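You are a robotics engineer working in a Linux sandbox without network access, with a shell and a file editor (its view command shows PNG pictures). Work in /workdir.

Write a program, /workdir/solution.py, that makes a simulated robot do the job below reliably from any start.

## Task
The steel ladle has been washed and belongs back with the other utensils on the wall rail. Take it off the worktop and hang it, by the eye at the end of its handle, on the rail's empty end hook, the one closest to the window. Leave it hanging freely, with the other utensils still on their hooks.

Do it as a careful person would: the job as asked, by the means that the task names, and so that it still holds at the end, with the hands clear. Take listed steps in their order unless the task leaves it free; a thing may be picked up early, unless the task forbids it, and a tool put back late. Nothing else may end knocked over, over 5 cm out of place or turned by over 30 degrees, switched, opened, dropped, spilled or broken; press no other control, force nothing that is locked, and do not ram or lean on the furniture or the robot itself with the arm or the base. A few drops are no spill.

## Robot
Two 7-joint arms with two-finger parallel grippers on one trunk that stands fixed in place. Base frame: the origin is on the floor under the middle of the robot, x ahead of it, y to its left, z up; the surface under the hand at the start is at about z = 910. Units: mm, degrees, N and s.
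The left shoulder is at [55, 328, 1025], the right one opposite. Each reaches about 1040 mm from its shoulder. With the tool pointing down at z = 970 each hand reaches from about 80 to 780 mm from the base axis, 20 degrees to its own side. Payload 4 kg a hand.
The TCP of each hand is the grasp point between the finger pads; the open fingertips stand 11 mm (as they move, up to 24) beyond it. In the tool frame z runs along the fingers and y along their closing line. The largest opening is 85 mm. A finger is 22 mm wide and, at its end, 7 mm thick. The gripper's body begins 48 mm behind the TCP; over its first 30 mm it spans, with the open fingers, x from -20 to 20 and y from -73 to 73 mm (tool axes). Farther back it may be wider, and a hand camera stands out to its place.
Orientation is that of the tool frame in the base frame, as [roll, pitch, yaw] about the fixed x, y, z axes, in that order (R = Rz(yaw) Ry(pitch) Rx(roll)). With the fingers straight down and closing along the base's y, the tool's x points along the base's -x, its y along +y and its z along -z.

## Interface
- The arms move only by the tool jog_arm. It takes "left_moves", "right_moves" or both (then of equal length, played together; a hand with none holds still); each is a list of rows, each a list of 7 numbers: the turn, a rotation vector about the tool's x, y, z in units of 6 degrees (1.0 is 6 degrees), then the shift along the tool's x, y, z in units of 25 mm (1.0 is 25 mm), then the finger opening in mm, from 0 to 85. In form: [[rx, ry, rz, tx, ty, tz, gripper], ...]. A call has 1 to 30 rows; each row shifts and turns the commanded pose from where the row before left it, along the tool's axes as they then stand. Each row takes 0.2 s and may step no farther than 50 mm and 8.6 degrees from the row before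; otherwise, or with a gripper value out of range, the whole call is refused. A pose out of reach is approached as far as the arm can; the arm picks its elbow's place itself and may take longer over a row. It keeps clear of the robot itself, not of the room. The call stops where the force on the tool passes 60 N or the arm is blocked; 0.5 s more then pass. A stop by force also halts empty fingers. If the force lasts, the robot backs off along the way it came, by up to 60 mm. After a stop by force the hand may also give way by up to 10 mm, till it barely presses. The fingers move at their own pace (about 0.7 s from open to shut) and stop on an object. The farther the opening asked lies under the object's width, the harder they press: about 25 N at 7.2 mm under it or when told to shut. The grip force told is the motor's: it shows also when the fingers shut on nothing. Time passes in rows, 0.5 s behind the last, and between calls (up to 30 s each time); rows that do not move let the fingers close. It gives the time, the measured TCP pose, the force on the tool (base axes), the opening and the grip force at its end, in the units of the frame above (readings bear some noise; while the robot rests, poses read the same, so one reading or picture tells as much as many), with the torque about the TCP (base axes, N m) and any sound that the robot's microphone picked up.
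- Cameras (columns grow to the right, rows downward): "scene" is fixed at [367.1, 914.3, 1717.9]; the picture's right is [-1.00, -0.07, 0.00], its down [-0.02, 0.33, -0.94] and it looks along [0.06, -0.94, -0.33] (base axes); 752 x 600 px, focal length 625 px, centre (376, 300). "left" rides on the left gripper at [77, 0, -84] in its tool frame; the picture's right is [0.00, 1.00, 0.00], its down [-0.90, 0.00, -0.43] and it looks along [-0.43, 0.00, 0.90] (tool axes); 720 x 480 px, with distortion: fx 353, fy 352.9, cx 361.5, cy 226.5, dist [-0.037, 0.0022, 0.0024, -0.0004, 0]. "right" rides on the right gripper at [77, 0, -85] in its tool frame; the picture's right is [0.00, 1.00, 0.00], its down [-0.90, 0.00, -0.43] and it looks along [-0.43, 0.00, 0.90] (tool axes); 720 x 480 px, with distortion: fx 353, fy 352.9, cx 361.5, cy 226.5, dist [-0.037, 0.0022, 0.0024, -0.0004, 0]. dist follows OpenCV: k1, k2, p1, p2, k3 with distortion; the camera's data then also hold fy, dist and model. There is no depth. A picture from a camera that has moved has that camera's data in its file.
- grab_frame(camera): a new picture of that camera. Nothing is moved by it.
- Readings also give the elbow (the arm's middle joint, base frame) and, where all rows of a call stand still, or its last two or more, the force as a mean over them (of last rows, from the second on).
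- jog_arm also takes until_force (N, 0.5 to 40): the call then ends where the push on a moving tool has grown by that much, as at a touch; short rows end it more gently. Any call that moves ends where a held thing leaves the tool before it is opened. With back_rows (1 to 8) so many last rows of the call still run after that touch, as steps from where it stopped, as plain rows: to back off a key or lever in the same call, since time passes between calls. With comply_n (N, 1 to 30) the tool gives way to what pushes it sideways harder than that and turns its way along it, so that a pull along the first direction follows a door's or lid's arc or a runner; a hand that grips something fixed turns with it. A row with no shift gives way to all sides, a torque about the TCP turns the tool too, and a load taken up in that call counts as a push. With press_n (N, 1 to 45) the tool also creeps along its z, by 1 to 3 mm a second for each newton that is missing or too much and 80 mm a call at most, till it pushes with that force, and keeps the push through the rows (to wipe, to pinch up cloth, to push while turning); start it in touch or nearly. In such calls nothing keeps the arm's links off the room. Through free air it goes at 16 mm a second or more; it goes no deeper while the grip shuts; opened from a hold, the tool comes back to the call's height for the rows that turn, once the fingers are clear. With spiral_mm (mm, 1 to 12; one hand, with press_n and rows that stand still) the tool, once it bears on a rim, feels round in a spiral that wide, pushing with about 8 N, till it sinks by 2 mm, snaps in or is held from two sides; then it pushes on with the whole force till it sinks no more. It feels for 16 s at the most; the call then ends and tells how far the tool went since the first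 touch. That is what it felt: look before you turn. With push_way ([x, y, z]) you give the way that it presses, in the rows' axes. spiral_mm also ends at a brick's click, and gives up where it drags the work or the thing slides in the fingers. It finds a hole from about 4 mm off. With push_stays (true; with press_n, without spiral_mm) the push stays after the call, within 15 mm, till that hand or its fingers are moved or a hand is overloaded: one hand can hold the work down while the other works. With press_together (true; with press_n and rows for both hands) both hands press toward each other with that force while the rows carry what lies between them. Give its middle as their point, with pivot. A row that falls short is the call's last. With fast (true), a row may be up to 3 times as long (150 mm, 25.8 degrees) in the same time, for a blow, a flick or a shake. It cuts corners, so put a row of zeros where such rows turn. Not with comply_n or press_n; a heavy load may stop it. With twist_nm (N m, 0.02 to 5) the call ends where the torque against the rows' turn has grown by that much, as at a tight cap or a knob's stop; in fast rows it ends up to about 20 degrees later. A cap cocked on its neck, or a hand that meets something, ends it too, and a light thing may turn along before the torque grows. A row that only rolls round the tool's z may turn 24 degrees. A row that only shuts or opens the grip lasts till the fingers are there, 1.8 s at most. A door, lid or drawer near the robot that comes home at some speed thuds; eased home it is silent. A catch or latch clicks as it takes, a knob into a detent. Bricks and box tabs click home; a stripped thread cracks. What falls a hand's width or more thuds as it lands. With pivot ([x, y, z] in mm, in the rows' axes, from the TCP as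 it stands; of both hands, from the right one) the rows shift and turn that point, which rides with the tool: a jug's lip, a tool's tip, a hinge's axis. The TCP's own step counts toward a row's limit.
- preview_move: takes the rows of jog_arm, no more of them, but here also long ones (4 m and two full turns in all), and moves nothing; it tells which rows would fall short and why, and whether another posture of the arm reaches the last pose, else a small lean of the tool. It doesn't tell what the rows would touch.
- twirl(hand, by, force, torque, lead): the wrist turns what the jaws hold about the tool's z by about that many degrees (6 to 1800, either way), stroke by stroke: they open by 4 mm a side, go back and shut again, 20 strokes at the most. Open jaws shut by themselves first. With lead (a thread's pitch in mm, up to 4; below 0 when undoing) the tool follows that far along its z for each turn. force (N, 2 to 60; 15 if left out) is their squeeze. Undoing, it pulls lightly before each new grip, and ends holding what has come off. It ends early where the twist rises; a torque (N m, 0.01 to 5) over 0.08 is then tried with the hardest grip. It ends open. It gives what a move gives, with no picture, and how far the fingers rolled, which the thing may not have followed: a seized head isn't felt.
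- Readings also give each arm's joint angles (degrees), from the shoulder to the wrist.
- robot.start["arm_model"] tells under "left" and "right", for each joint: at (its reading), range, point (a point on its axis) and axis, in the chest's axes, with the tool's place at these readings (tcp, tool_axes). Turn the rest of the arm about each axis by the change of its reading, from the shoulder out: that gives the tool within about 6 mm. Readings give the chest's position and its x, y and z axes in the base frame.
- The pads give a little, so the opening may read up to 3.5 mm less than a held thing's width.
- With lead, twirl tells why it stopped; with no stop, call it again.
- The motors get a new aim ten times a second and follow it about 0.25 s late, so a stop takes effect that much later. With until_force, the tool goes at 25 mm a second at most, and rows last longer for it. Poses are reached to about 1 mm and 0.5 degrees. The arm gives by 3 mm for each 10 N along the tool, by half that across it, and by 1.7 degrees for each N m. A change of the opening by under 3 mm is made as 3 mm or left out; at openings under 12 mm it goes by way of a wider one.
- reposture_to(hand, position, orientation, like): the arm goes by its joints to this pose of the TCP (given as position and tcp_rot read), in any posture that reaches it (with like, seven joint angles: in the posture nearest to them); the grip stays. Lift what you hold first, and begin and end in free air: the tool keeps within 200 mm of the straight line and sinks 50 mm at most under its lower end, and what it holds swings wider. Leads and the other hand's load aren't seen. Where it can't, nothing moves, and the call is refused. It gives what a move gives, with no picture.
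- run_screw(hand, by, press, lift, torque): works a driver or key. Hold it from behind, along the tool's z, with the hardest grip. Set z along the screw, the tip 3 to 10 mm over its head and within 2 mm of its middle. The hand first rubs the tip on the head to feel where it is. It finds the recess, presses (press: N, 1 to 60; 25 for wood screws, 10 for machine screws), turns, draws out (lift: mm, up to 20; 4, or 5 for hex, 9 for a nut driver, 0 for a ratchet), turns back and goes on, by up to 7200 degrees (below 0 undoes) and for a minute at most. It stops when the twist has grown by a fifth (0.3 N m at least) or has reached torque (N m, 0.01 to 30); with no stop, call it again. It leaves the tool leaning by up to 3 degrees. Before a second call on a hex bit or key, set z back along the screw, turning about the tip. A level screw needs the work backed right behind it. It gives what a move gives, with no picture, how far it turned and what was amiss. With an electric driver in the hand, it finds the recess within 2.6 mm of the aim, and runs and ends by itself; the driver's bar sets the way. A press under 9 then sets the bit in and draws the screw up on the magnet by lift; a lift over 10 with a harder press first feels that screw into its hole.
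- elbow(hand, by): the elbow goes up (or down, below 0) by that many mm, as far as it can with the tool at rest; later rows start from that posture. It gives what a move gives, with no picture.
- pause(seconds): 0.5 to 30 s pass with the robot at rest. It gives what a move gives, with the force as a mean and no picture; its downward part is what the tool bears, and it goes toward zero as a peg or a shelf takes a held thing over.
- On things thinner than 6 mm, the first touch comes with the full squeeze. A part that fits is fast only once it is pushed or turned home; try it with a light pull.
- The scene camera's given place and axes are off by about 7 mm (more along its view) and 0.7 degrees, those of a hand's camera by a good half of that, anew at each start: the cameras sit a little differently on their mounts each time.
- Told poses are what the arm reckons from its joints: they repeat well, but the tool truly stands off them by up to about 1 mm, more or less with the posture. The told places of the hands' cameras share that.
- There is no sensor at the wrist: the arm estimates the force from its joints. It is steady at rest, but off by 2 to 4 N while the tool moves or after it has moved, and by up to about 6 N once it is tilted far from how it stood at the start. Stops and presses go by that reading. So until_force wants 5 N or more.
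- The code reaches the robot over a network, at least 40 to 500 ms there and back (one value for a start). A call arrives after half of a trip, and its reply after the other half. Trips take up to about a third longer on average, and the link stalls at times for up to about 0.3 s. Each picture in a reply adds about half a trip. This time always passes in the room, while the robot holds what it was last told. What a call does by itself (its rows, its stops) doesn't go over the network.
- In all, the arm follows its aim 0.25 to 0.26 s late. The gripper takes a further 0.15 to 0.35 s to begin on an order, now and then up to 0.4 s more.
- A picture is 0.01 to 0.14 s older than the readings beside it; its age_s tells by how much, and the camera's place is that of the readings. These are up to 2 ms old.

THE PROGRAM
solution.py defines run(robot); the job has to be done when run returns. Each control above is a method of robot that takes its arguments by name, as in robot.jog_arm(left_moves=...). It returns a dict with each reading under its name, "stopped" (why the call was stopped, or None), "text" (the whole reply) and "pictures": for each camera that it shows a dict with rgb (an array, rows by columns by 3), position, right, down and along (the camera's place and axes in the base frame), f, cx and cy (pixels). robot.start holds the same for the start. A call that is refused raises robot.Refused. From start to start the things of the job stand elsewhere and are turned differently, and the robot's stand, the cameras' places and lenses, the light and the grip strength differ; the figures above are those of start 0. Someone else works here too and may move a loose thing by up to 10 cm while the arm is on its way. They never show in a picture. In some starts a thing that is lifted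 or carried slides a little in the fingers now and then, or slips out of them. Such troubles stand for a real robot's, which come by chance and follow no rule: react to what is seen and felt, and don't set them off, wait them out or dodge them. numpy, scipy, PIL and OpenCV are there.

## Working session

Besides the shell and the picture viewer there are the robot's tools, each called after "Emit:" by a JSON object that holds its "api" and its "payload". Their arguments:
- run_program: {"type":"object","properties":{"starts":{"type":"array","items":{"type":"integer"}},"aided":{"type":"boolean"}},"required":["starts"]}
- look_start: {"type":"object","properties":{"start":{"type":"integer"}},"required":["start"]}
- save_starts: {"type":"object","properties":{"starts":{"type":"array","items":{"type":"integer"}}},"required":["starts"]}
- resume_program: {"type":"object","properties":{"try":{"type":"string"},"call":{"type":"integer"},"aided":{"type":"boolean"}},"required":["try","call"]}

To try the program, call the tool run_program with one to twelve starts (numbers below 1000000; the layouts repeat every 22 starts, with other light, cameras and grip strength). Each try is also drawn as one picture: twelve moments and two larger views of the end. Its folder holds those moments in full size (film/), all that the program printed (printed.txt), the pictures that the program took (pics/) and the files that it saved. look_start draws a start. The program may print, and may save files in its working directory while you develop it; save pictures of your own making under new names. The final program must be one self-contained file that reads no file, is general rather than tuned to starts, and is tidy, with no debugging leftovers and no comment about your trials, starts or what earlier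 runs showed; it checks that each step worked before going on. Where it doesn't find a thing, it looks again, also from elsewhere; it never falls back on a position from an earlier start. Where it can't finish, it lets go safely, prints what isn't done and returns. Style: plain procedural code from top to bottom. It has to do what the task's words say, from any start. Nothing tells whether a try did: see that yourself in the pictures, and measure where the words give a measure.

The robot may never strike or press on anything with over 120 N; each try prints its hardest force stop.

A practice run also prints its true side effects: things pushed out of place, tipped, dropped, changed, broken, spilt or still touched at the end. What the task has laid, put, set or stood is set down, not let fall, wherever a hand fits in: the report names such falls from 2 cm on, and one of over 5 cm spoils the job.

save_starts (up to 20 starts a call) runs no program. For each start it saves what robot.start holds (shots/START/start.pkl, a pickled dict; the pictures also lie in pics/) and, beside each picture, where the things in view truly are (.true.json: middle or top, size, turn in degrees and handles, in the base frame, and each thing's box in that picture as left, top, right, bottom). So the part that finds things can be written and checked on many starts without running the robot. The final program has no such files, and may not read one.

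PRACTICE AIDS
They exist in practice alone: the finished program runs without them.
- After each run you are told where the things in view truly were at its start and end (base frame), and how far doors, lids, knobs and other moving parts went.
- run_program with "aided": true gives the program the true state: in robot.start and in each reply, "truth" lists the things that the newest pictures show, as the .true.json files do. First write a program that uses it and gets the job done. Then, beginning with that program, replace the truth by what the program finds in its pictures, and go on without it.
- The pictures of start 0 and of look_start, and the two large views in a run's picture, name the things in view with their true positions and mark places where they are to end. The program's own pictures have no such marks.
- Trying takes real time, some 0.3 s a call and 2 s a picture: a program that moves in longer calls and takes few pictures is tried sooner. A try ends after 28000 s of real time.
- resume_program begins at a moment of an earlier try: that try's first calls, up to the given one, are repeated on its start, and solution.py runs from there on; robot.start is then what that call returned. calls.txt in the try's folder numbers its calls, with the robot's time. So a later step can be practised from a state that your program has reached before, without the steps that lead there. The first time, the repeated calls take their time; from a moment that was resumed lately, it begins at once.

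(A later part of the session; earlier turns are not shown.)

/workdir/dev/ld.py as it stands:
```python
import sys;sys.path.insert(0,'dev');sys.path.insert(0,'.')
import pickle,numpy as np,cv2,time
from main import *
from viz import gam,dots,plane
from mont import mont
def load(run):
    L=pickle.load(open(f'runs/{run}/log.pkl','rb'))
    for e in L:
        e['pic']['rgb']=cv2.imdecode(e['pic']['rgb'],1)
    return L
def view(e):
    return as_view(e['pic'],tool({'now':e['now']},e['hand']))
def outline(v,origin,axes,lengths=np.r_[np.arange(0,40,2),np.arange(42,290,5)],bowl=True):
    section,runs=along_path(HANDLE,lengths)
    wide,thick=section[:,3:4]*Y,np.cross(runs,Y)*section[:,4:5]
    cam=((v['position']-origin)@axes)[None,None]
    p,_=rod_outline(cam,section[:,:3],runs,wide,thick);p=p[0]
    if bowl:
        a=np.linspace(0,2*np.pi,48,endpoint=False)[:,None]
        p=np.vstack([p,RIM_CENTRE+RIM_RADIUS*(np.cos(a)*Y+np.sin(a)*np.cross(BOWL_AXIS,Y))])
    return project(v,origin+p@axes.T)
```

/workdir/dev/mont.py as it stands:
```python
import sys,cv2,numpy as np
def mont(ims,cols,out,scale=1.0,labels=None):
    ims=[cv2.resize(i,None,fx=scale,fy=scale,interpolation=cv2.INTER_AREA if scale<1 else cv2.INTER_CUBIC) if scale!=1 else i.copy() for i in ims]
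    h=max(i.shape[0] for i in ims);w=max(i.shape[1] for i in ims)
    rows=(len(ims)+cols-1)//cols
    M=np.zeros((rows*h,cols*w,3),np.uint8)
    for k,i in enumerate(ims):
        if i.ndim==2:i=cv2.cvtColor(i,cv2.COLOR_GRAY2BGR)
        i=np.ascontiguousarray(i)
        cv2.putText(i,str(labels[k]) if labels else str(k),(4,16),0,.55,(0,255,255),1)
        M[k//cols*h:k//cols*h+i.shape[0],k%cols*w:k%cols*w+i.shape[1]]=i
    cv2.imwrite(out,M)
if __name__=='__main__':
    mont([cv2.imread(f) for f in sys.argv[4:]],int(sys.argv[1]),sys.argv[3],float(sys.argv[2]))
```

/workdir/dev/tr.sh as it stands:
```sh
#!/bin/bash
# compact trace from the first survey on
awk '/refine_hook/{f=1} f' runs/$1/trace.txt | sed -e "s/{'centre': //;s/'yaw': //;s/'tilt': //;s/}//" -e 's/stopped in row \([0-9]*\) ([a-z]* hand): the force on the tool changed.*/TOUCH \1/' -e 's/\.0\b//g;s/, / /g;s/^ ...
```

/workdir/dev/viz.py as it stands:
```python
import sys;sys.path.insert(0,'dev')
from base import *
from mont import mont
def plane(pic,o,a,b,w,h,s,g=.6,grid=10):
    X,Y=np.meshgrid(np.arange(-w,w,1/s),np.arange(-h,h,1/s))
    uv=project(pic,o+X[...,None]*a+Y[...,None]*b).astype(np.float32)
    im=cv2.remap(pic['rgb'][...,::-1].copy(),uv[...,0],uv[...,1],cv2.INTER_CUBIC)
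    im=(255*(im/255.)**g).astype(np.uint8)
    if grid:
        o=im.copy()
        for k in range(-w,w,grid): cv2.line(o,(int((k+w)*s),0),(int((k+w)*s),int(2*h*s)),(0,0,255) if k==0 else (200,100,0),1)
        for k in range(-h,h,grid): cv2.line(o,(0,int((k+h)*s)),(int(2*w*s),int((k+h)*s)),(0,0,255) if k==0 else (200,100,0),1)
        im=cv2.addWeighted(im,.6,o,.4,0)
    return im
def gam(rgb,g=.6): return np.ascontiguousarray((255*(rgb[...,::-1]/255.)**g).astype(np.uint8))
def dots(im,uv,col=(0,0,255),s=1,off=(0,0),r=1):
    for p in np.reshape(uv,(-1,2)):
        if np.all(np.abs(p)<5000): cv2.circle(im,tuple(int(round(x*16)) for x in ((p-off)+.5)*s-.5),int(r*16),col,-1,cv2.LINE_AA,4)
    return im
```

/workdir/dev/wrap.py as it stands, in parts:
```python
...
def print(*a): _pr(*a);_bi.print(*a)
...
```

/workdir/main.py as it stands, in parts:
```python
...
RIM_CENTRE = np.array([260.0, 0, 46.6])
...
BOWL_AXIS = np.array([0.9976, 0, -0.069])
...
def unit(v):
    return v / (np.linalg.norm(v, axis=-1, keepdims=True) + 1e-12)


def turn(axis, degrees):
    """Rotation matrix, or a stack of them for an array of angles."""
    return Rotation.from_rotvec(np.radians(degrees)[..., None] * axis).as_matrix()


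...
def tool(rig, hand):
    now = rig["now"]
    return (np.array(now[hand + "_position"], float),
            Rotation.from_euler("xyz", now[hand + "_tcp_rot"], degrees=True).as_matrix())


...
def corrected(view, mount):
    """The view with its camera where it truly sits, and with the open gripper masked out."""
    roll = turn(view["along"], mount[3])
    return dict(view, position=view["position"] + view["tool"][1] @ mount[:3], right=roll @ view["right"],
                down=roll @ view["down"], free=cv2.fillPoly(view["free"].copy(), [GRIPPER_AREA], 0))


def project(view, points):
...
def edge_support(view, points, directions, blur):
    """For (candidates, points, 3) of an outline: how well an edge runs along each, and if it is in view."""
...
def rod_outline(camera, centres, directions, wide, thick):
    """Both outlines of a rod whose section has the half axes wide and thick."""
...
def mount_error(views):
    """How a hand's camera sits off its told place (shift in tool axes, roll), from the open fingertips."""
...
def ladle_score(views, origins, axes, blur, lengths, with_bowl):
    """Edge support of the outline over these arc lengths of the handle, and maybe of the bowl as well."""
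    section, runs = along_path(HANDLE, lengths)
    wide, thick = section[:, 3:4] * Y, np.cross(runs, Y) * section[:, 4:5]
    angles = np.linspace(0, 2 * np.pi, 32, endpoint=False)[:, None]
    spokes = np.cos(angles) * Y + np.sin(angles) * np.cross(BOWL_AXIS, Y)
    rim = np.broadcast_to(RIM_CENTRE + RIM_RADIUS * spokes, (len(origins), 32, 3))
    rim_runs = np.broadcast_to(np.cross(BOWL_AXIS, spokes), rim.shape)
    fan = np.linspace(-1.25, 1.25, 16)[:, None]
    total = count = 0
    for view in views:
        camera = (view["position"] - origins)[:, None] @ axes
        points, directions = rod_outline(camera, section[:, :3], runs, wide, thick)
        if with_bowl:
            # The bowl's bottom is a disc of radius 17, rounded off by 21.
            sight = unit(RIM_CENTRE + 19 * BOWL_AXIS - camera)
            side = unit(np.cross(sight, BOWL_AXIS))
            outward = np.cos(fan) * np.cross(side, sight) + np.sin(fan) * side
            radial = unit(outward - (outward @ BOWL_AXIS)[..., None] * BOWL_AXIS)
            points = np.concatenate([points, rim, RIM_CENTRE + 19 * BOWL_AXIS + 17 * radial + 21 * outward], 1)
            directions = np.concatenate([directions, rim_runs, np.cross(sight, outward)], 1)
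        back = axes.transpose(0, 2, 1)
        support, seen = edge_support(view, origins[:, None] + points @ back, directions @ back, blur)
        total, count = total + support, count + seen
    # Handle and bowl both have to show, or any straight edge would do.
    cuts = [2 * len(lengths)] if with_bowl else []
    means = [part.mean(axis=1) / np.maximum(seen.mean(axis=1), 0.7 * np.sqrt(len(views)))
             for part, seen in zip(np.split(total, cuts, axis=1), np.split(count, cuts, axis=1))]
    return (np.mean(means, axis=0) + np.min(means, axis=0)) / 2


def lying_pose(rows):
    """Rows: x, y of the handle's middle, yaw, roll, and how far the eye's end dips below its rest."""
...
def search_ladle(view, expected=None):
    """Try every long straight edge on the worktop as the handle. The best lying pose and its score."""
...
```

```bash
cd /workdir && cat > dev/t13.py <<'E'
from ld import *
import re
run=sys.argv[1];idx=[int(i) for i in sys.argv[2].split(',')]
L=load(run);ims=[]
tr=open(f'runs/{run}/trace.txt').read().split('\n')
for i in idx:
    e=L[i];v=corrected(view(e),e['mount'][e['hand']]);im=gam(v['rgb'])
    k=[j for j,l in enumerate(tr) if f' pic {i} ' in l][0]
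    if 'search_ladle' in tr[k+1]:
        lie=np.array(eval(tr[k+1].split('search_ladle ')[1].rsplit(' ',1)[0])[0])
        o,a=lying_pose(lie[None]);dots(im,outline(v,o[0],a[0]))
    ims.append(im)
mont(ims,2,'pics/a.png',labels=idx)
E
python3 dev/t13.py 014_start36 7,8,9,10,18,19
```

```text
(no output)
```

View /workdir/pics/a.png

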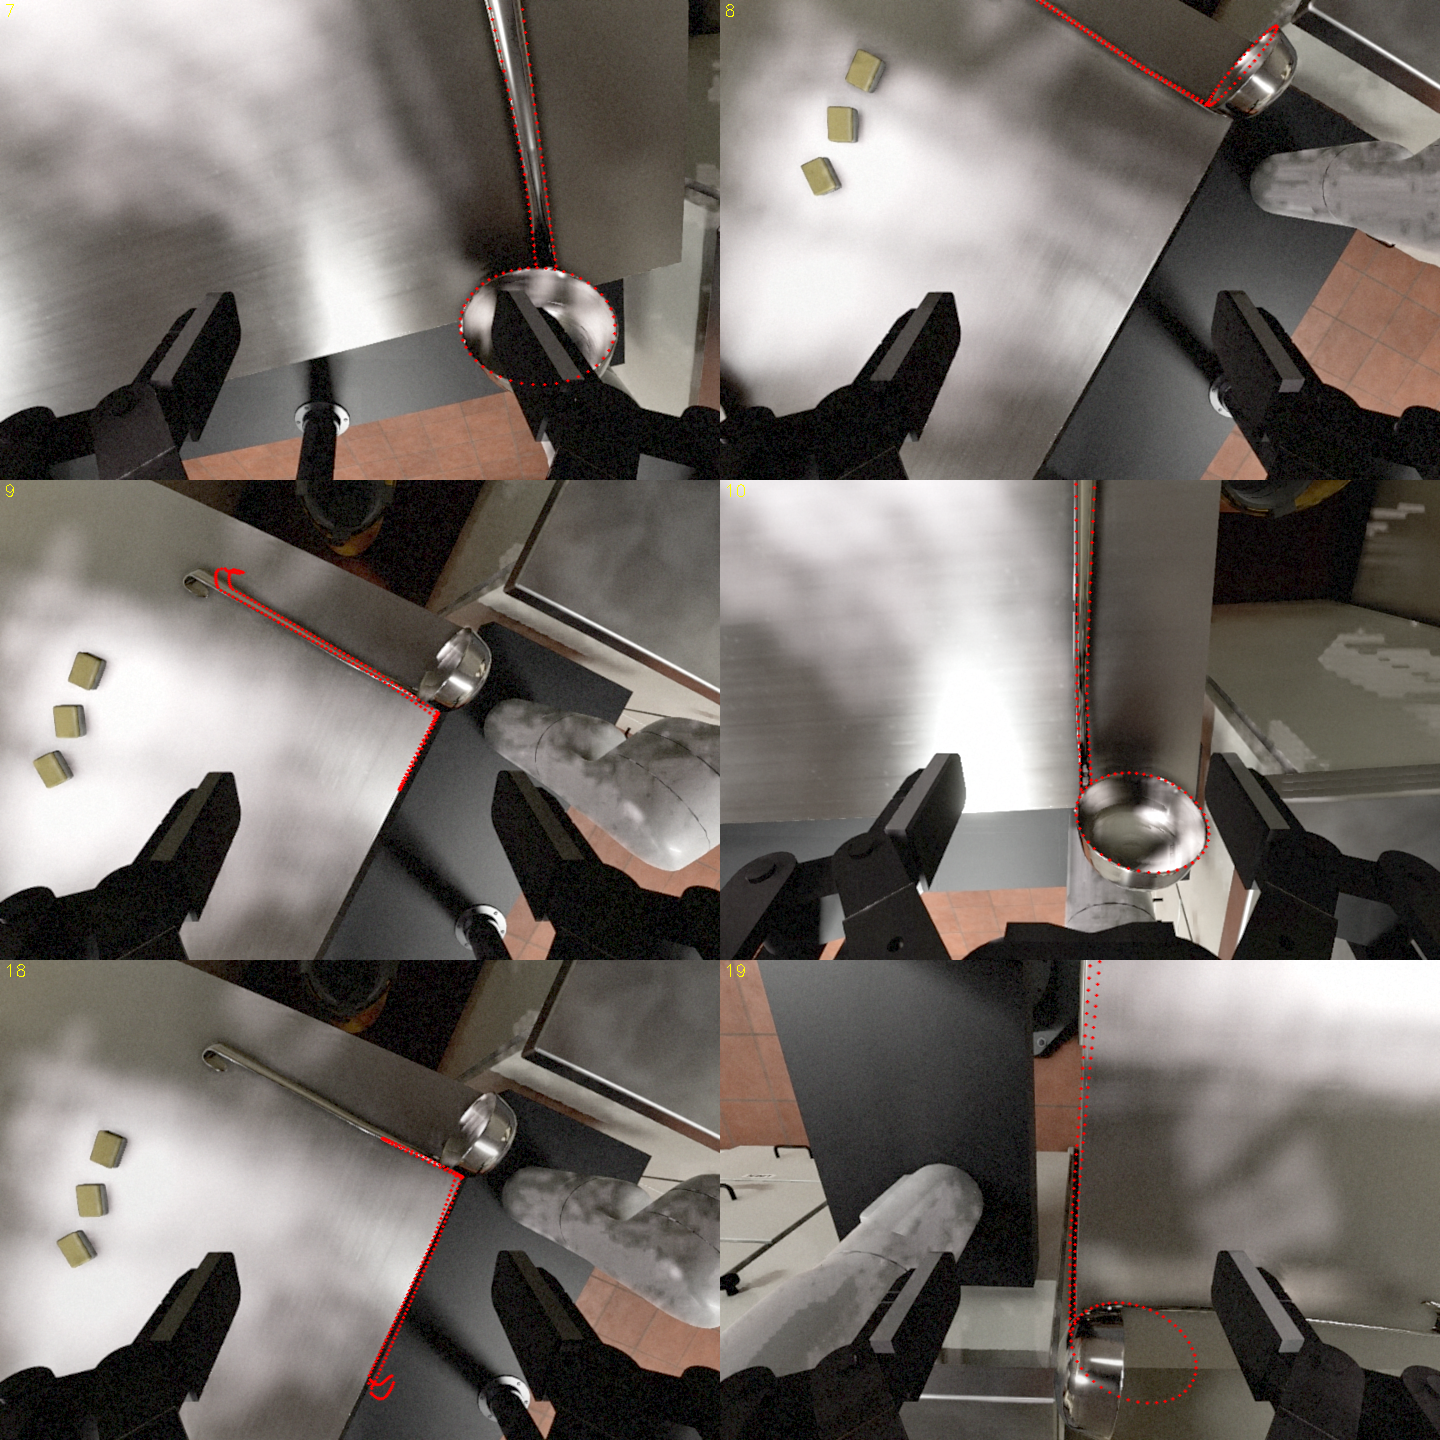

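```bash
cd /workdir && python3 dev/t13.py 014_start28 6,7,8,9; for s in 27 29 37; do echo "=== $s"; dev/tr.sh 014_start$s | grep -v ' rep ' | sed -e 's/\[[-0-9]* [-0-9]* [-0-9]* [-0-9]* [-0-9]* [-0-9]* [-0-9]*\] //' | cut -c1-110 | awk '/hand_over True/{exit} 1'; done
```

```text
=== 27
refine_hook [[790.54 -431.42 1554.68] 0.57] 0.5s
#21 pic 6 left [301 27 954] 76 0
search_ladle [[299.43 25.44 76.08 0.21 1.58] 0.45] 1.7s
find_ladle [299.43 25.44 76.08 0.21 1.58] 43.8s
#23 pic 7 left [301 27 954] 76 0
search_ladle [[298.31 25.68 76.83 3.3 0.63] 0.63] 1.7s
#25 57.9 jog l [303.5 47.2 1026.9] w 28 F [-1.6 -1.6 3.2]
#26 61.9 jog l [303 46.9 949.9] w 28 F [0.4 -0.2 2.9]
#27 66.2 jog l [303.5 47.1 933.8] w 28 F [-0.7 0 3.7] TOUCH 17
#28 67.2 jog l [303.4 47.2 936] w 28 F [0.1 -0.1 2.9]
#29 69.1 jog l [303.5 47.2 936.1] w 12.8 F [0.4 -0.2 3]
pinch True 57.6s
#30 71.6 jog l [302.9 47 1046.2] w 6.4 F [-0.7 -0.4 1]
pick_up False 93.1s
#35 87.7 jog l [445.9 76.3 1048] w 14 F [-2.4 -0.3 4.9]
#36 89.7 jog l [443.7 115.7 1070.9] w 14 F [-1.7 -1.5 4.9]
#37 91.7 jog l [443.5 115.1 1141.2] w 85.2 F [-2.8 -1.7 1.5]
lay_down None 78.6s
#40 pic 8 left [295 2 954] 77 0
search_ladle [[293.45 0.9 76.66 1.68 0.65] 0.56] 1.7s
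find_ladle [293.45 0.9 76.66 1.68 0.65] 38.5s
#42 pic 9 left [295 2 954] 77 0
search_ladle [[292.15 0.24 77.13 3.1 0.98] 0.62] 1.4s
#44 112.8 jog l [296.9 21.1 1026.5] w 28 F [-1 0.2 3.2]
#45 116.8 jog l [297.2 21.3 949.2] w 28 F [-0.4 0.8 1.7]
#46 121 jog l [297.3 22.1 933.8] w 28 F [-1.9 0.2 3] TOUCH 17
#47 122.1 jog l [297.3 22 936] w 28 F [-1.6 -0.1 0.6]
#48 124.1 jog l [297.3 22.1 935.8] w 12.8 F [-1.4 -0.1 0.5]
pinch True 59.0s
#49 126.6 jog l [296.6 21.4 1045.6] w 12.8 F [-0.8 -0.1 -0.3]
pick_up True 95.8s
REFUSED reposture_to right [ -3.  28.  -4. 118.  60. -97. -31.] it found no way there; nothing moved
#58 pic 10 right [558 48 1240] 83 90
#60 pic 11 right [558 48 1240] 84 90
fit_held [[571.63 37.4 1392.62] [175.8 82.8 -49.9] 0.64] 0.5s
#61 153.5 jog r [544.2 -7.5 1291.9] w 45.2 F [-2.2 -3.1 1.4]
#62 156.4 jog r [575.8 26.7 1311.4] w 45.2 F [-3 -1.2 2.2]
#63 158.6 jog r [575.4 26.2 1311] w 4 F [-3 -1 2.4]
#64 pic 12 right [558 48 1240] 103 90
fit_held [[573.55 37.7 1392.15] [172 83.2 -53.9] 0.73] 0.3s
see_in_right True 3.6s
#65 161.6 jog l [570 35.4 1219.8] w 49.6 F [-3 -0.3 7.1]
#66 162.8 jog l [532.6 68.8 1220.1] w 49.6 F [-3.5 -1.2 7]
#67 165.6 jog l [510.5 88.2 1358.7] w 85.2 F [-4.6 0.9 7.2]
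#68 pic 13 left [559 47 1240] -9 90
#69 pic 14 right [559 47 1240] -9 90
fit_held [[570.4 34.88 1389.83] [-178.2 82.8 -43.8] 0.61] 0.7s
see_in_right True 4.3s
=== 29
refine_hook [[792.55 -479.65 1554.27] 0.59] 0.3s
#20 pic 6 left [317 -284 954] 56 0
search_ladle [[307.43 -291.55 54.91 8.19 -1.98] 0.44] 1.7s
find_ladle [307.43 -291.55 54.91 8.19 -1.98] 40.8s
#25 pic 7 right [407 -365 947] 41 45
search_ladle [[353.5 -377.4 47.25 38.77 0.16] 0.15] 1.7s
pick_up False 51.3s
#31 pic 8 left [410 -371 945] 39 52
search_ladle [[388.25 -351.25 45.16 65.9 -0.33] 0.49] 1.8s
find_ladle [388.25 -351.25 45.16 65.9 -0.33] 23.6s
#37 pic 9 right [410 -371 945] 39 52
search_ladle [[387.38 -353.02 44.86 57.43 -1.18] 0.52] 2.0s
#39 91.9 jog r [402.8 -337.2 1040] w 27.6 F [-2.6 0.1 -0.1]
#40 95.8 jog r [403 -337.4 962.9] w 27.6 F [1 -1.9 0.8]
#41 100.9 jog r [402.8 -337.3 936.9] w 27.6 F [0.1 -1.3 -0.4]
#42 102.7 jog r [403.9 -338.2 940.9] w 7.2 F [-0.9 -4.6 4.6]
pinch True 57.4s
#43 105 jog r [403.9 -337.7 1046.4] w 3.6 F [0.2 -0.7 -2.2]
pick_up False 129.1s
#46 120.4 jog r [402.2 51.3 946] w 3.6 F [0.8 1.7 -2.9]
#47 123.8 jog r [402.6 51.4 934.2] w 4 F [2.4 0.8 -0.4] TOUCH 14
#48 125.5 jog r [403 51.3 933.7] w 4 F [2.8 0.6 -1.8] TOUCH 5
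#49 126.4 jog r [402.8 51.1 940.6] w 3.6 F [3.2 2.8 -4.6]
#50 127.9 jog r [402.7 50.9 941.1] w 18 F [3.8 2.7 -2.9]
#51 129.8 jog r [401.9 12 962.5] w 18 F [2.5 0.3 -3.4]
#52 131.6 jog r [402 11.9 1033.3] w 84.8 F [0.9 1.1 -2.5]
lay_down None 126.5s
#57 pic 10 left [414 101 945] -173 52
search_ladle [[417.34 73.41 -168.68 51.7 0.61] 0.55] 1.7s
find_ladle [417.34 73.41 -168.68 51.7 0.61] 12.6s
#59 pic 11 left [414 101 945] -173 52
search_ladle [[420.47 73.24 -167.69 57.16 0.69] 0.48] 1.7s
#61 157 jog l [388 119.7 1023.9] w 28 F [-0.4 -1.9 -0.6]
#62 160.8 jog l [394.8 83.8 956] w 28 F [-1.3 0.1 0.5]
#63 165.5 jog l [397.6 74.7 940.2] w 28 F [-1.6 0.7 -0.6] TOUCH 20
#64 166.3 jog l [397.3 75.8 942.7] w 28 F [-2.2 1.6 -1.4]
#65 168 jog l [397.2 76.4 943] w 12 F [-3.2 0.8 1.9]
pinch True 64.4s
#66 170.8 jog l [400.6 59.5 944.9] w 4.4 F [0.5 3.1 5.6]
#67 172.5 jog l [400.7 59.7 942.7] w 24 F [1 1.6 2.2]
#68 174.4 jog l [405.7 38.9 982.6] w 24 F [0.3 0.2 0.5]
#69 176.2 jog l [405.3 38.9 1052.3] w 85.2 F [1.2 1.8 1.2]
pick_up False 120.1s
#71 pic 12 left [414 88 950] -171 28
search_ladle [[418.57 68.4 -167.69 31.95 0.19] 0.54] 1.7s
find_ladle [418.57 68.4 -167.69 31.95 0.19] 16.2s
#73 pic 13 left [414 88 950] -171 28
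search_ladle [[419.67 70.23 -167.02 32.92 -0.64] 0.53] 1.8s
#75 190.9 jog l [391.6 95.7 1028] w 27.6 F [-1.6 0.6 0.2]
#76 194.8 jog l [395.9 74.9 954.1] w 27.6 F [0.3 1.2 -0.2]
#77 198.7 jog l [397.4 70 938.5] w 27.6 F [0 2.6 1.6] TOUCH 16
#78 199.6 jog l [397.4 70.3 941] w 27.6 F [-1 1.7 1]
#79 201.5 jog l [397.3 70.8 942.5] w 0 F [-0.6 0.9 3.9]
#80 203.4 jog l [397.2 70.9 940.8] w 28 F [0 0.6 0.2]
#81 205.3 jog l [394 83.4 984.4] w 28 F [-0.5 -0.1 -1.1]
#82 207 jog l [394.3 82.7 1054] w 85.2 F [-1.5 1.2 0]
pinch False 79.6s
pick_up False 100.6s
#84 pic 14 left [418 67 954] -170 0
search_ladle [[419.25 64.99 -170.51 0.6 -0.09] 0.54] 1.8s
find_ladle [419.25 64.99 -170.51 0.6 -0.09] 12.8s
#86 pic 15 left [418 67 954] -170 0
search_ladle [[419.99 63.96 -169.67 5.09 1.41] 0.57] 1.9s
#88 220.2 jog l [398.4 59.7 1025.6] w 28 F [1.5 1.8 0.3]
#89 224.1 jog l [398.2 60.2 948.7] w 28 F [-0.2 -1.1 2.1]
#90 228.2 jog l [398.3 59.6 934] w 28 F [0.1 -0.7 2] TOUCH 17
#91 229.2 jog l [398.2 59.7 936.2] w 28 F [0.3 -0.3 1.4]
#92 231 jog l [398.2 59.8 936.3] w 12.8 F [0.3 0 1.5]
pinch True 58.4s
#93 233.3 jog l [398.1 60.1 1045.9] w 12.8 F [1.1 1.5 -1.8]
pick_up True 92.0s
REFUSED reposture_to right [ -3.  28.  -4. 117.  60. -97. -32.] it found no way there; nothing moved
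#102 pic 16 right [558 48 1240] 82 90
#104 pic 17 right [558 48 1239] 83 90
fit_held [[572.46 39.02 1392.09] [174.8 83.2 -50.2] 0.51] 0.3s
#105 259.4 jog r [544.9 -5.5 1289.9] w 44.8 F [-2.5 0.1 -6.6]
#106 262.2 jog r [576.1 28.8 1311.4] w 44.8 F [-3.7 0.6 -4.8]
#107 264.3 jog r [576.1 28.6 1311.3] w 4 F [-3.6 0.9 -4.7]
#108 pic 18 right [558 48 1240] 109 90
fit_held [[573.67 39.23 1390.74] [176.4 83.5 -48.8] 0.75] 0.2s
see_in_right True 2.2s
#109 266.7 jog l [570.2 35.3 1220] w 49.6 F [-4.6 2.2 -0.4]
#110 268 jog l [532.5 68.7 1220.3] w 49.6 F [-5.6 2.4 -0.7]
#111 269.9 jog l [510.5 89 1360.2] w 85.2 F [-5.6 0 -1.3]
#112 pic 19 left [559 48 1239] 76 90
#113 pic 20 right [559 48 1239] 75 90
fit_held [[569.8 35.34 1388.85] [178.7 83.8 -46] 0.53] 0.4s
see_in_right True 2.6s
=== 37
refine_hook [[841.18 -429.75 1554.57] 0.65] 0.3s
#21 pic 6 left [285 220 954] 77 0
search_ladle [[277.88 175.83 -108.2 -1.87 -1.6] 0.25] 1.8s
#23 pic 7 left [285 220 954] 77 0
search_ladle [[285.35 218.73 77.06 1.17 -0.2] 0.57] 1.8s
find_ladle [285.35 218.73 77.06 1.17 -0.2] 55.8s
#26 pic 8 left [285 161 946] 71 56
search_ladle [[308.04 146.46 65.68 -54.89 -2.21] 0.43] 1.8s
pick_up False 32.6s
#28 pic 9 left [285 161 946] 71 56
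search_ladle [[313.32 149.33 64.78 -65.76 0.87] 0.38] 1.5s
#30 pic 10 left [285 161 946] 71 56
search_ladle [[316.31 147.94 68.92 -53.73 -2.55] 0.44] 1.9s
find_ladle [316.31 147.94 68.92 -53.73 -2.55] 38.9s
#33 pic 11 left [285 161 946] 71 56
search_ladle [[310.1 147.34 65.31 -57.94 -0.06] 0.58] 1.7s
#35 75.6 jog l [319.2 167.2 1038.4] w 28 F [0.3 2.6 -0.2]
#36 79.3 jog l [319.3 167.3 962.1] w 28 F [-0.1 0.5 0.7]
#37 84.5 jog l [319 167.5 937.1] w 28 F [0.9 2.4 0.3]
#38 86.2 jog l [319.1 167.4 938.1] w 8.5 F [0 1.6 4]
pinch True 55.3s
#39 88.4 jog l [319 167.2 1046.2] w 4 F [1.1 2 -1.2]
pick_up False 96.2s
#42 98.1 jog l [403.5 67 942.9] w 4 F [1.7 3.2 -1.3]
#43 101.6 jog l [403.1 67.6 932.7] w 3.5 F [2.6 2.2 0.3] TOUCH 14
#44 102.3 jog l [402.5 68.9 940] w 3.5 F [2.1 1.8 -2.7]
#45 103.9 jog l [402.5 68.8 940] w 18 F [2.1 2.8 -1.2]
#46 105.6 jog l [402 107.4 961.9] w 18 F [2.6 0.9 -1.2]
#47 107.3 jog l [401.5 107.3 1032.5] w 84.8 F [2.4 3.1 -0.8]
lay_down None 89.2s
#50 pic 12 left [422 19 946] 178 56
search_ladle [[425.22 44.85 173.31 -51.91 0.47] 0.48] 1.7s
find_ladle [425.22 44.85 173.31 -51.91 0.47] 20.4s
#52 pic 13 left [422 19 946] 178 56
search_ladle [[428.3 46.44 172.95 -57.45 -1.15] 0.53] 1.8s
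#54 122.1 jog l [399.7 -3.7 1026.3] w 27.5 F [-0.2 -0.2 -0.9]
#55 125.9 jog l [404.8 33.1 959.7] w 27.5 F [-0.7 -0.4 -0.1]
#56 130.9 jog l [405.9 44.2 939.8] w 27.5 F [-0.1 -0.3 0.2] TOUCH 23
#57 131.7 jog l [405.5 42.4 942] w 27.5 F [-1 -0.5 -0.1]
#58 133.2 jog l [405.6 42.3 942.4] w 12 F [-0.8 -0.1 1]
pinch True 59.6s
#59 135.8 jog l [406.9 56.3 943.1] w 4 F [1.8 0.9 2.6]
#60 137.3 jog l [406.9 56.3 943.2] w 24 F [1.8 1.7 3]
#61 139.1 jog l [410.5 77.9 983.3] w 24 F [1.9 1.9 1.4]
#62 140.8 jog l [410.6 77.4 1052.8] w 85.2 F [2.5 2.5 0.8]
pick_up False 110.1s
#64 pic 14 left [421 31 950] 175 32
search_ladle [[425.44 46.71 172.03 -29.31 0.51] 0.51] 1.7s
find_ladle [425.44 46.71 172.03 -29.31 0.51] 11.1s
#66 pic 15 left [421 31 950] 175 32
search_ladle [[427.52 46.8 172.16 -29.34 1.55] 0.59] 1.8s
#68 152.4 jog l [401.9 21.9 1025.3] w 27.5 F [0.9 0.9 -0.5]
#69 156.2 jog l [404.9 41.4 950.3] w 27.5 F [0.2 1.7 0.1]
#70 159.8 jog l [404.9 44.6 937.6] w 27.5 F [0.6 1 0.8] TOUCH 15
#71 160.5 jog l [405.3 43.6 940] w 27.5 F [-0.1 -0.7 0]
#72 162.2 jog l [404.8 44 942.8] w 10.8 F [-1 -0.3 4.1]
pinch True 54.2s
#73 164 jog l [406.3 54.1 942.3] w 0 F [0.3 0.2 0.9] TOUCH 5
#74 165.6 jog l [406.9 55.1 941.2] w 24 F [2.1 1.5 0.2]
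#75 167.3 jog l [407.8 62 985.2] w 24 F [-0.6 1.5 0.4]
#76 169 jog l [407.2 62.3 1054.9] w 85.2 F [0.7 0.6 -1.3]
pick_up False 99.1s
#78 pic 16 left [424 47 950] 167 28
search_ladle [[423.15 28.84 171.28 34.48 0.65] 0.49] 1.7s
find_ladle [423.15 28.84 171.28 34.48 0.65] 9.8s
#80 pic 17 left [424 47 950] 167 28
search_ladle [[423.81 29.99 170.47 30.08 1.94] 0.62] 1.7s
#82 180.7 jog l [406.7 61.5 1024.6] w 28.5 F [1.2 2.5 0.5]
#83 184.4 jog l [403 41.8 949.9] w 28.5 F [1.3 1.9 -1.3]
#84 187.9 jog l [402.8 38.8 937.8] w 28.8 F [0.7 1.5 0] TOUCH 14
#85 188.6 jog l [402.9 39 939.9] w 28.8 F [0.7 1.6 -1]
#86 190.4 jog l [402.8 39.8 941.2] w 11.2 F [0.8 1.8 2.8]
pinch True 53.7s
#87 192 jog l [402.7 31.3 943.6] w 0 F [0.6 3.1 1.4] stopped in row 4 (left hand): the held thing left the too
#88 194 jog l [402.7 31.4 943.6] w 24 F [0.5 3.1 0.6]
#89 195.7 jog l [401 28.9 988.9] w 24 F [0.2 2 -0.7]
#90 197.4 jog l [401.5 29 1058.6] w 85.2 F [1 1.3 0.5]
pick_up False 98.2s
#92 pic 18 left [421 30 954] 168 0
search_ladle [[423.63 29.64 167.17 -0.18 0.69] 0.52] 1.9s
find_ladle [423.63 29.64 167.17 -0.18 0.69] 12.2s
#94 pic 19 left [421 30 954] 168 0
search_ladle [[423.89 27.87 166 -1.68 -0.53] 0.56] 1.8s
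#96 208.9 jog l [402.7 33 1029] w 27.5 F [0.2 2.8 0]
#97 212.7 jog l [403 33.1 951.3] w 27.5 F [-0.6 1.8 1.5]
#98 217.3 jog l [402.8 33.3 933.6] w 27.5 F [-0.4 1.2 0.6] TOUCH 20
#99 218 jog l [402.7 33.4 935.7] w 27.5 F [1.3 1.9 -0.7]
#100 219.6 jog l [402.7 33.3 935.6] w 12.8 F [1.1 1.8 -0.4]
pinch True 58.2s
#101 221.7 jog l [402.9 33.2 1046.2] w 12.8 F [-0.1 1.9 -1.5]
pick_up True 86.6s
REFUSED reposture_to right [ -3.  28.  -4. 118.  60. -97. -31.] it found no way there; nothing moved
#110 pic 20 right [555 48 1229] -43 106
#112 pic 21 right [555 47 1229] -43 106
fit_held [[538.06 67.47 1379.81] [178.5 67.3 -44.2] 0.57] 0.3s
#113 244 jog r [533.1 2.8 1286.9] w 45.2 F [-1 -5.1 1.1]
#114 246.6 jog r [557.2 41.4 1303.4] w 45.2 F [0.1 -5.8 -0.9]
#115 248.5 jog r [557.2 41.3 1303] w 4 F [0.4 -5.3 -0.8]
#116 pic 22 right [555 48 1229] -43 106
fit_held [[537.6 65.86 1379.45] [173.8 68.3 -46] 0.65] 0.2s
see_in_right True 1.4s
#117 250.6 jog l [570 34.7 1219.9] w 50 F [1.7 1.9 -3.3]
#118 251.5 jog l [532.6 68.6 1220.3] w 50 F [2.7 1.2 -3.2]
#119 253.4 jog l [510.6 88.9 1360] w 84.8 F [1.3 0.2 -3.9]
#120 pic 23 left [555 48 1229] -42 105
#121 pic 24 right [555 48 1229] -42 105
fit_held [[536.88 64.25 1378.16] [179.8 67.7 -39.6] 0.62] 0.4s
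see_in_right True 2.0s
```

View /workdir/pics/a.png

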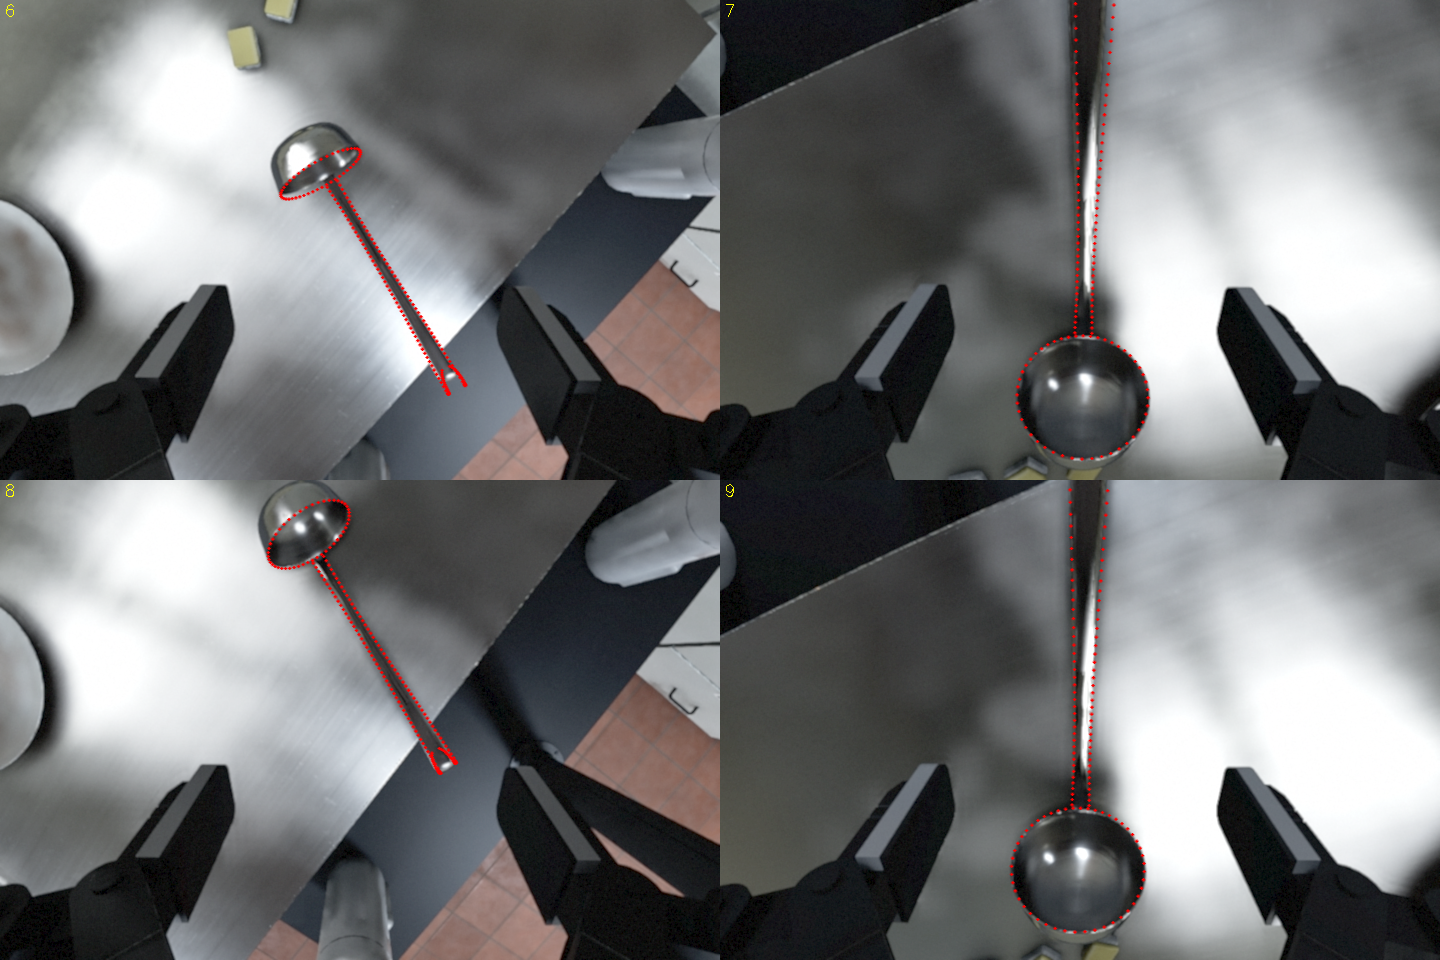

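```bash
cd /workdir && cat dev/t8.py; ls runs
```

```text
from ld import *
import glob,main
from multiprocessing import Pool
np.set_printoptions(suppress=True,linewidth=200)
def one(run):
    L=load(run);out=[]
    for i,e in enumerate(L):
        if e['hand']!='left' or any((e.get('held') or {}).values()) or e['truth']['centre'][2]>960: continue
        m=e['mount']['left'] if e.get('mount') else mount_error([view(e)])
        v=corrected(view(e),m);lie,q=search_ladle([v]);T=e['truth']
        if lie is None: out.append((run,i,T,None,0,False,0,None));continue
        lying_score([v],lie[None],0);parts=np.round(np.ravel(main.PARTS),2)
        o,a=lying_pose(lie[None]);c=o[0]+a[0]@[152,0,32]
        ok=np.linalg.norm(c[:2]-T['centre'][:2])<25 and abs((lie[2]-T['yaw']+180)%360-180)<10
        # how much of the true ladle is in view
        u=turn(Z,T['yaw'])@X;pts=np.array(T['centre'])-Z*20+np.outer(np.linspace(-150,150,11),u);px=project(v,pts)
        vis=cv2.remap(v['free'],px[None].astype(np.float32),None,cv2.INTER_NEAREST)[0]
        out.append((run,i,T,lie,q,ok,''.join('#' if x else '.' for x in vis),parts))
    return out
if __name__=='__main__':
    runs=[r[5:] for p in sys.argv[1:] for r in sorted(glob.glob(f'runs/{p}_start*'))]
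    R=sum(Pool(2).map(one,runs),[])
    pickle.dump(R,open('dev/search.pkl','wb'))
    print('true',np.round(sorted(r[4] for r in R if r[5]),2))
    print('false',np.round(sorted(r[4] for r in R if not r[5]),2))
    for r in R:
        if (not r[5] and (r[4]>.2 or r[6]==11*'#')) or (r[5] and r[4]<.33): print(r[0],r[1],r[5],r[6],round(r[4],2),np.round(r[3]),list(r[2].values()),r[7])
003_start3
004_start16
005_start16
006_start5
007_start5
008_start1
009_start13
009_start16
009_start6
009_start7
010_start16
010_start5
011_start16
011_start7
012_start0
012_start1
012_start10
012_start12
012_start15
012_start18
012_start19
012_start2
012_start20
012_start4
012_start8
012_start9
013_start22
013_start23
013_start24
013_start25
014_start26
014_start27
014_start28
014_start29
014_start30
014_start31
014_start32
014_start33
014_start34
014_start35
014_start36
014_start37
```

```bash
cd /workdir && cp main.py dev/main_v2.py && cat > dev/t8.py <<'E'
import os;os.environ['OMP_NUM_THREADS']='1';os.environ['OPENBLAS_NUM_THREADS']='1'
from ld import *
import glob,main
from multiprocessing import Pool
cv2.setNumThreads(1)
np.set_printoptions(suppress=True,linewidth=200)
def one(run):
    L=load(run);out=[]
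    for i,e in enumerate(L):
        if not e['truth'] or any((e.get('held') or {}).values()) or e['truth']['centre'][2]>960: continue
        p,R=tool({'now':e['now']},e['hand'])
        if R[2,2]>-0.6: continue
        hover=R[2,2]<-0.999 and p[2]<1050
        m=e['mount'][e['hand']] if e.get('mount') else mount_error([view(e)])
        v=corrected(view(e),m);lie,q=search_ladle(v);T=e['truth']
        if lie is None: out.append((run,i,T,None,0,False,'',hover));continue
        o,a=lying_pose(lie[None]);c=o[0]+a[0]@[152,0,32]
        ok=np.linalg.norm(c[:2]-T['centre'][:2])<22 and abs((lie[2]-T['yaw']+180)%360-180)<11
        u=turn(Z,T['yaw'])@X;pts=np.array(T['centre'])-Z*20+np.outer(np.linspace(-150,150,11),u);px=project(v,pts)
        vis=cv2.remap(v['free'],px[None].astype(np.float32),None,cv2.INTER_NEAREST)[0]
        out.append((run,i,T,lie,q,ok,''.join('#' if x else '.' for x in vis),hover))
    return out
if __name__=='__main__':
    runs=[r[5:] for p in sys.argv[1:] for r in sorted(glob.glob(f'runs/{p}_start*'))]
    R=sum(Pool(2).map(one,runs,chunksize=1),[])
    pickle.dump(R,open('dev/search.pkl','wb'))
    for h in(False,True):
        t=np.array([r[4] for r in R if r[5] and r[7]==h])
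        print('hover' if h else 'survey','true',len(t),np.percentile(t,[0,5,10,25,50,75]).round(2))
        print('  false',np.round(sorted(r[4] for r in R if not r[5] and r[7]==h),2))
    for r in R:
        if (not r[5] and (r[4]>.27 or r[6]==11*'#')) or (r[5] and r[4]<.35): print(r[0],r[1],'H' if r[7] else 'S',r[5],r[6],round(r[4],2),np.round(r[3]),list(r[2].values()))
E
time python3 dev/t8.py 012 013 014
```

```text
survey true 92 [0.27 0.35 0.38 0.41 0.47 0.53]
  false [0.18 0.18 0.18 0.2  0.2  0.2  0.21 0.21 0.21 0.22 0.22 0.22 0.23 0.24 0.25 0.25 0.25 0.26 0.27 0.28 0.28 0.31 0.31 0.33 0.34 0.35 0.36 0.41 0.42 0.42 0.42 0.43 0.43 0.43 0.45 0.45 0.45]
hover true 63 [0.21 0.31 0.42 0.46 0.52 0.58]
  false [0.15 0.27 0.28]
012_start0 2 S False ########... 0.45 [306. -60. 179. 149.   1.] [[329.0, -74.0, 954.0], 2.0, 0]
012_start0 5 H True ########### 0.32 [371. -13.  17.  57.   0.] [[377.0, -40.0, 945.0], 12.0, 52]
012_start1 1 S True ########... 0.31 [ 448. -179.  110.   -1.    1.] [[446.0, -176.0, 954.0], 110.0, 0]
012_start1 4 S True .....###### 0.32 [ 453. -178.  110.   -6.   -1.] [[446.0, -176.0, 954.0], 110.0, 0]
012_start12 2 S False #######.... 0.28 [ 315. -129.   57.   45.    0.] [[291.0, -172.0, 954.0], -124.0, 0]
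012_start18 1 S False ######..... 0.34 [ 162. -391.   -4.   -5.   -2.] [[463.0, -91.0, 954.0], 124.0, 0]
012_start18 2 S False ........### 0.28 [222. 343. -93. -12.  -0.] [[463.0, -91.0, 954.0], 124.0, 0]
012_start18 5 H False #########.. 0.28 [ 473. -105.  120.  -72.   -1.] [[422.0, -10.0, 954.0], 123.0, 0]
012_start2 0 S False ########... 0.31 [ 258. -205.  155.  -41.   -1.] [[291.0, -232.0, 954.0], -26.0, 0]
012_start2 2 S False #.......... 0.27 [ 266. -210.  161.    4.    0.] [[291.0, -232.0, 954.0], -26.0, 0]
012_start20 5 H True #########.. 0.35 [ 404. -111.  283.    1.   -0.] [[403.0, -112.0, 954.0], -77.0, 0]
012_start4 4 S True #......###. 0.27 [276.  82.  94. -13.   0.] [[269.0, 83.0, 954.0], 96.0, 0]
012_start8 4 S True ##......### 0.34 [319.  31. -97.  12.  -1.] [[310.0, 28.0, 954.0], -98.0, 0]
012_start9 0 S False ########... 0.31 [ 287. -206.  193.   -1.   -2.] [[372.0, -197.0, 954.0], 6.0, 0]
012_start9 4 S False .......#### 0.35 [ 406. -178.    7.   42.    1.] [[372.0, -197.0, 954.0], 6.0, 0]
012_start9 5 H True ...#####... 0.21 [ 363. -286.   -3.   47.    0.] [[368.0, -307.0, 949.0], -8.0, 33]
013_start24 6 S False ########... 0.33 [ 262. -203.  150.  -65.    0.] [[291.0, -232.0, 954.0], -26.0, 0]
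014_start26 6 S True ##########. 0.33 [272.  83.  95.  -1.   0.] [[269.0, 83.0, 954.0], 96.0, 0]
014_start33 7 H True .########## 0.31 [ 424. -119.  204.   55.    1.] [[413.0, -93.0, 945.0], -161.0, 52]
014_start35 7 H True .#####....# 0.26 [ 419. -281.  201.   29.   -1.] [[408.0, -268.0, 950.0], -162.0, 28]
014_start36 7 H True ....####... 0.25 [ 362. -305. -178.   37.   -0.] [[360.0, -298.0, 952.0], 179.0, 15]
014_start36 9 S False ########### 0.45 [ 336. -321.  176.  108.    1.] [[361.0, -350.0, 946.0], -180.0, 56]
014_start36 11 S False ########### 0.42 [ 339. -319.  176.  118.    1.] [[361.0, -350.0, 946.0], -180.0, 56]
014_start36 12 S False ########### 0.45 [ 333. -321.  176.  101.    1.] [[361.0, -350.0, 946.0], -180.0, 56]
014_start36 14 S False ########### 0.42 [ 339. -319.  176.  117.    1.] [[361.0, -350.0, 946.0], -180.0, 56]
014_start36 16 S False ########### 0.43 [ 335. -322.  176.  103.    2.] [[361.0, -350.0, 946.0], -180.0, 56]
014_start36 18 S False ########### 0.43 [ 223. -206.  -88.  -83.   -2.] [[361.0, -350.0, 946.0], -180.0, 56]
014_start36 20 S False ........### 0.36 [ 293. -315.  177.   91.   -2.] [[361.0, -350.0, 946.0], -180.0, 56]
014_start36 21 S False ########### 0.42 [ 327. -320.  177.   78.    1.] [[361.0, -350.0, 946.0], -180.0, 56]
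014_start36 23 S False ########### 0.41 [ 344. -318.  176.  131.    1.] [[361.0, -350.0, 946.0], -180.0, 56]
014_start36 25 S False ########### 0.43 [ 341. -318.  176.  123.    2.] [[361.0, -350.0, 946.0], -180.0, 56]
real	2m3.416s
user	3m37.961s
sys	0m23.461s
```

```bash
cd /workdir && python3 - <<'E'
s=open('main.py').read()
old=s[s.index("    fan = np.linspace(-1.25, 1.25, 16)"):s.index("    # Handle and bowl both have to show")]
new='''    fan = np.linspace(-1.4, 1.4, 16)[:, None]
    total = count = 0
    for view in views:
        camera = (view["position"] - origins)[:, None] @ axes
        points, directions = rod_outline(camera, section[:, :3], runs, wide, thick)
        weights = np.ones(points.shape[:2])
        if with_bowl:
            # The bowl's bottom is a disc of radius 17, rounded off by 21.
            sight = unit(RIM_CENTRE + 19 * BOWL_AXIS - camera)
            side = unit(np.cross(sight, BOWL_AXIS))
            outward = np.cos(fan) * np.cross(side, sight) + np.sin(fan) * side
            radial = unit(outward - (outward @ BOWL_AXIS)[..., None] * BOWL_AXIS)
            points = np.concatenate([points, rim, RIM_CENTRE + 19 * BOWL_AXIS + 17 * radial + 21 * outward], 1)
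            directions = np.concatenate([directions, rim_runs, np.cross(sight, outward)], 1)
            # Seen edge on, the rim is a mere line and counts for little.
            roundness = np.clip(2.5 * np.abs(unit(RIM_CENTRE - camera) @ BOWL_AXIS), 0.1, 1)
            shares = np.repeat(np.hstack([roundness, 3 - 2 * roundness]), [32, 16], axis=1)
            weights = np.hstack([weights, shares])
        back = axes.transpose(0, 2, 1)
        support, seen = edge_support(view, origins[:, None] + points @ back, directions @ back, blur)
        total, count = total + weights * support, count + weights * seen
'''
s=s.replace(old,new)
open('main.py','w').write(s)
E
time python3 dev/t8.py 012 013 014
```

```text
survey true 101 [0.28 0.35 0.4  0.47 0.52 0.56]
  false [0.16 0.17 0.19 0.19 0.2  0.2  0.22 0.23 0.24 0.25 0.25 0.25 0.26 0.27 0.27 0.28 0.29 0.31 0.33 0.35 0.37 0.37 0.38 0.38 0.43 0.44 0.45 0.49]
hover true 61 [0.25 0.35 0.43 0.46 0.53 0.59]
  false [0.25 0.26 0.28 0.28 0.35]
012_start0 2 S False ########... 0.35 [ 347.  -53. -177.  131.    1.] [[329.0, -74.0, 954.0], 2.0, 0]
012_start0 5 H False ########### 0.35 [ 373.  -10. -164.   28.   -1.] [[377.0, -40.0, 945.0], 12.0, 52]
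012_start1 1 S False ########... 0.43 [238. -43. 268. -14.   0.] [[446.0, -176.0, 954.0], 110.0, 0]
012_start1 2 S False ..........# 0.38 [228. -19.  90.  -1.   1.] [[446.0, -176.0, 954.0], 110.0, 0]
012_start1 4 S True .....###### 0.35 [ 454. -179.  110.   -5.   -2.] [[446.0, -176.0, 954.0], 110.0, 0]
012_start18 1 S False ######..... 0.49 [229. -40. -91. -14.   0.] [[463.0, -91.0, 954.0], 124.0, 0]
012_start18 2 S False ........### 0.45 [221. -21.  90.  -1.   1.] [[463.0, -91.0, 954.0], 124.0, 0]
012_start18 5 H False #########.. 0.28 [ 490. -101.  130.   66.   -1.] [[422.0, -10.0, 954.0], 123.0, 0]
012_start19 0 S False ########... 0.31 [ 289.  170. -104.  -24.   -1.] [[288.0, 175.0, 954.0], 83.0, 0]
012_start2 0 S False ########... 0.38 [ 295. -231.  162.  -80.    3.] [[291.0, -232.0, 954.0], -26.0, 0]
012_start2 2 S False #.......... 0.37 [ 265. -215.  155.   -0.    1.] [[291.0, -232.0, 954.0], -26.0, 0]
012_start20 2 S False ########... 0.28 [371. -25. 100. -34.  -1.] [[372.0, -35.0, 954.0], -78.0, 0]
012_start20 5 H True #########.. 0.35 [ 404. -111.  283.    1.   -0.] [[403.0, -112.0, 954.0], -77.0, 0]
012_start4 4 S True #......###. 0.28 [270.  81.  90. -18.   1.] [[269.0, 83.0, 954.0], 96.0, 0]
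012_start8 4 S True ##......### 0.34 [319.  31. 264.  12.  -1.] [[310.0, 28.0, 954.0], -98.0, 0]
012_start9 0 S False ########... 0.33 [ 382. -189.  185.  -99.    2.] [[372.0, -197.0, 954.0], 6.0, 0]
012_start9 2 S False ..##....... 0.29 [229. 205. 273.  74.  -1.] [[372.0, -197.0, 954.0], 6.0, 0]
013_start24 6 S False ########... 0.37 [ 298. -229.  161.  -83.    1.] [[291.0, -232.0, 954.0], -26.0, 0]
014_start26 6 S True ##########. 0.34 [272.  83.  96.  -3.  -1.] [[269.0, 83.0, 954.0], 96.0, 0]
014_start33 7 H True .########## 0.31 [ 424. -119.  204.   55.    0.] [[413.0, -93.0, 945.0], -161.0, 52]
014_start35 7 H True .#####....# 0.25 [ 419. -281. -159.   29.   -1.] [[408.0, -268.0, 950.0], -162.0, 28]
014_start35 12 S False ########### 0.44 [ 276. -159.  -89.  -70.   -0.] [[407.0, -260.0, 950.0], -165.0, 28]
014_start36 7 H True ....####... 0.25 [ 362. -305. -177.   37.   -0.] [[360.0, -298.0, 952.0], 179.0, 15]
014_start36 19 H False .......#### 0.28 [ 219. -212.  -93.  -78.    1.] [[361.0, -350.0, 946.0], -180.0, 56]
014_start36 20 S True ........### 0.35 [ 365. -318.  175.  -66.   -1.] [[361.0, -350.0, 946.0], -180.0, 56]
real	2m8.053s
user	3m41.390s
sys	0m27.673s
```

```bash
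cd /workdir && cat > dev/t14.py <<'E'
from ld import *
R=pickle.load(open('dev/search.pkl','rb'))
bad=sorted([r for r in R if not r[5]],key=lambda r:-r[4])[:int(sys.argv[1])]
ims=[];labs=[]
for r in bad:
    e=load(r[0])[r[1]];v=corrected(view(e),e['mount'][e['hand']]);im=gam(v['rgb'])
    o,a=lying_pose(r[3][None]);dots(im,outline(v,o[0],a[0]));ims.append(cv2.resize(im,None,fx=.75,fy=.75,interpolation=cv2.INTER_AREA));labs.append(f'{r[0]} {r[1]} {r[4]:.2f}')
mont(ims,3,'pics/a.png',labels=labs)
E
python3 dev/t14.py 9
```

```text
(no output)
```

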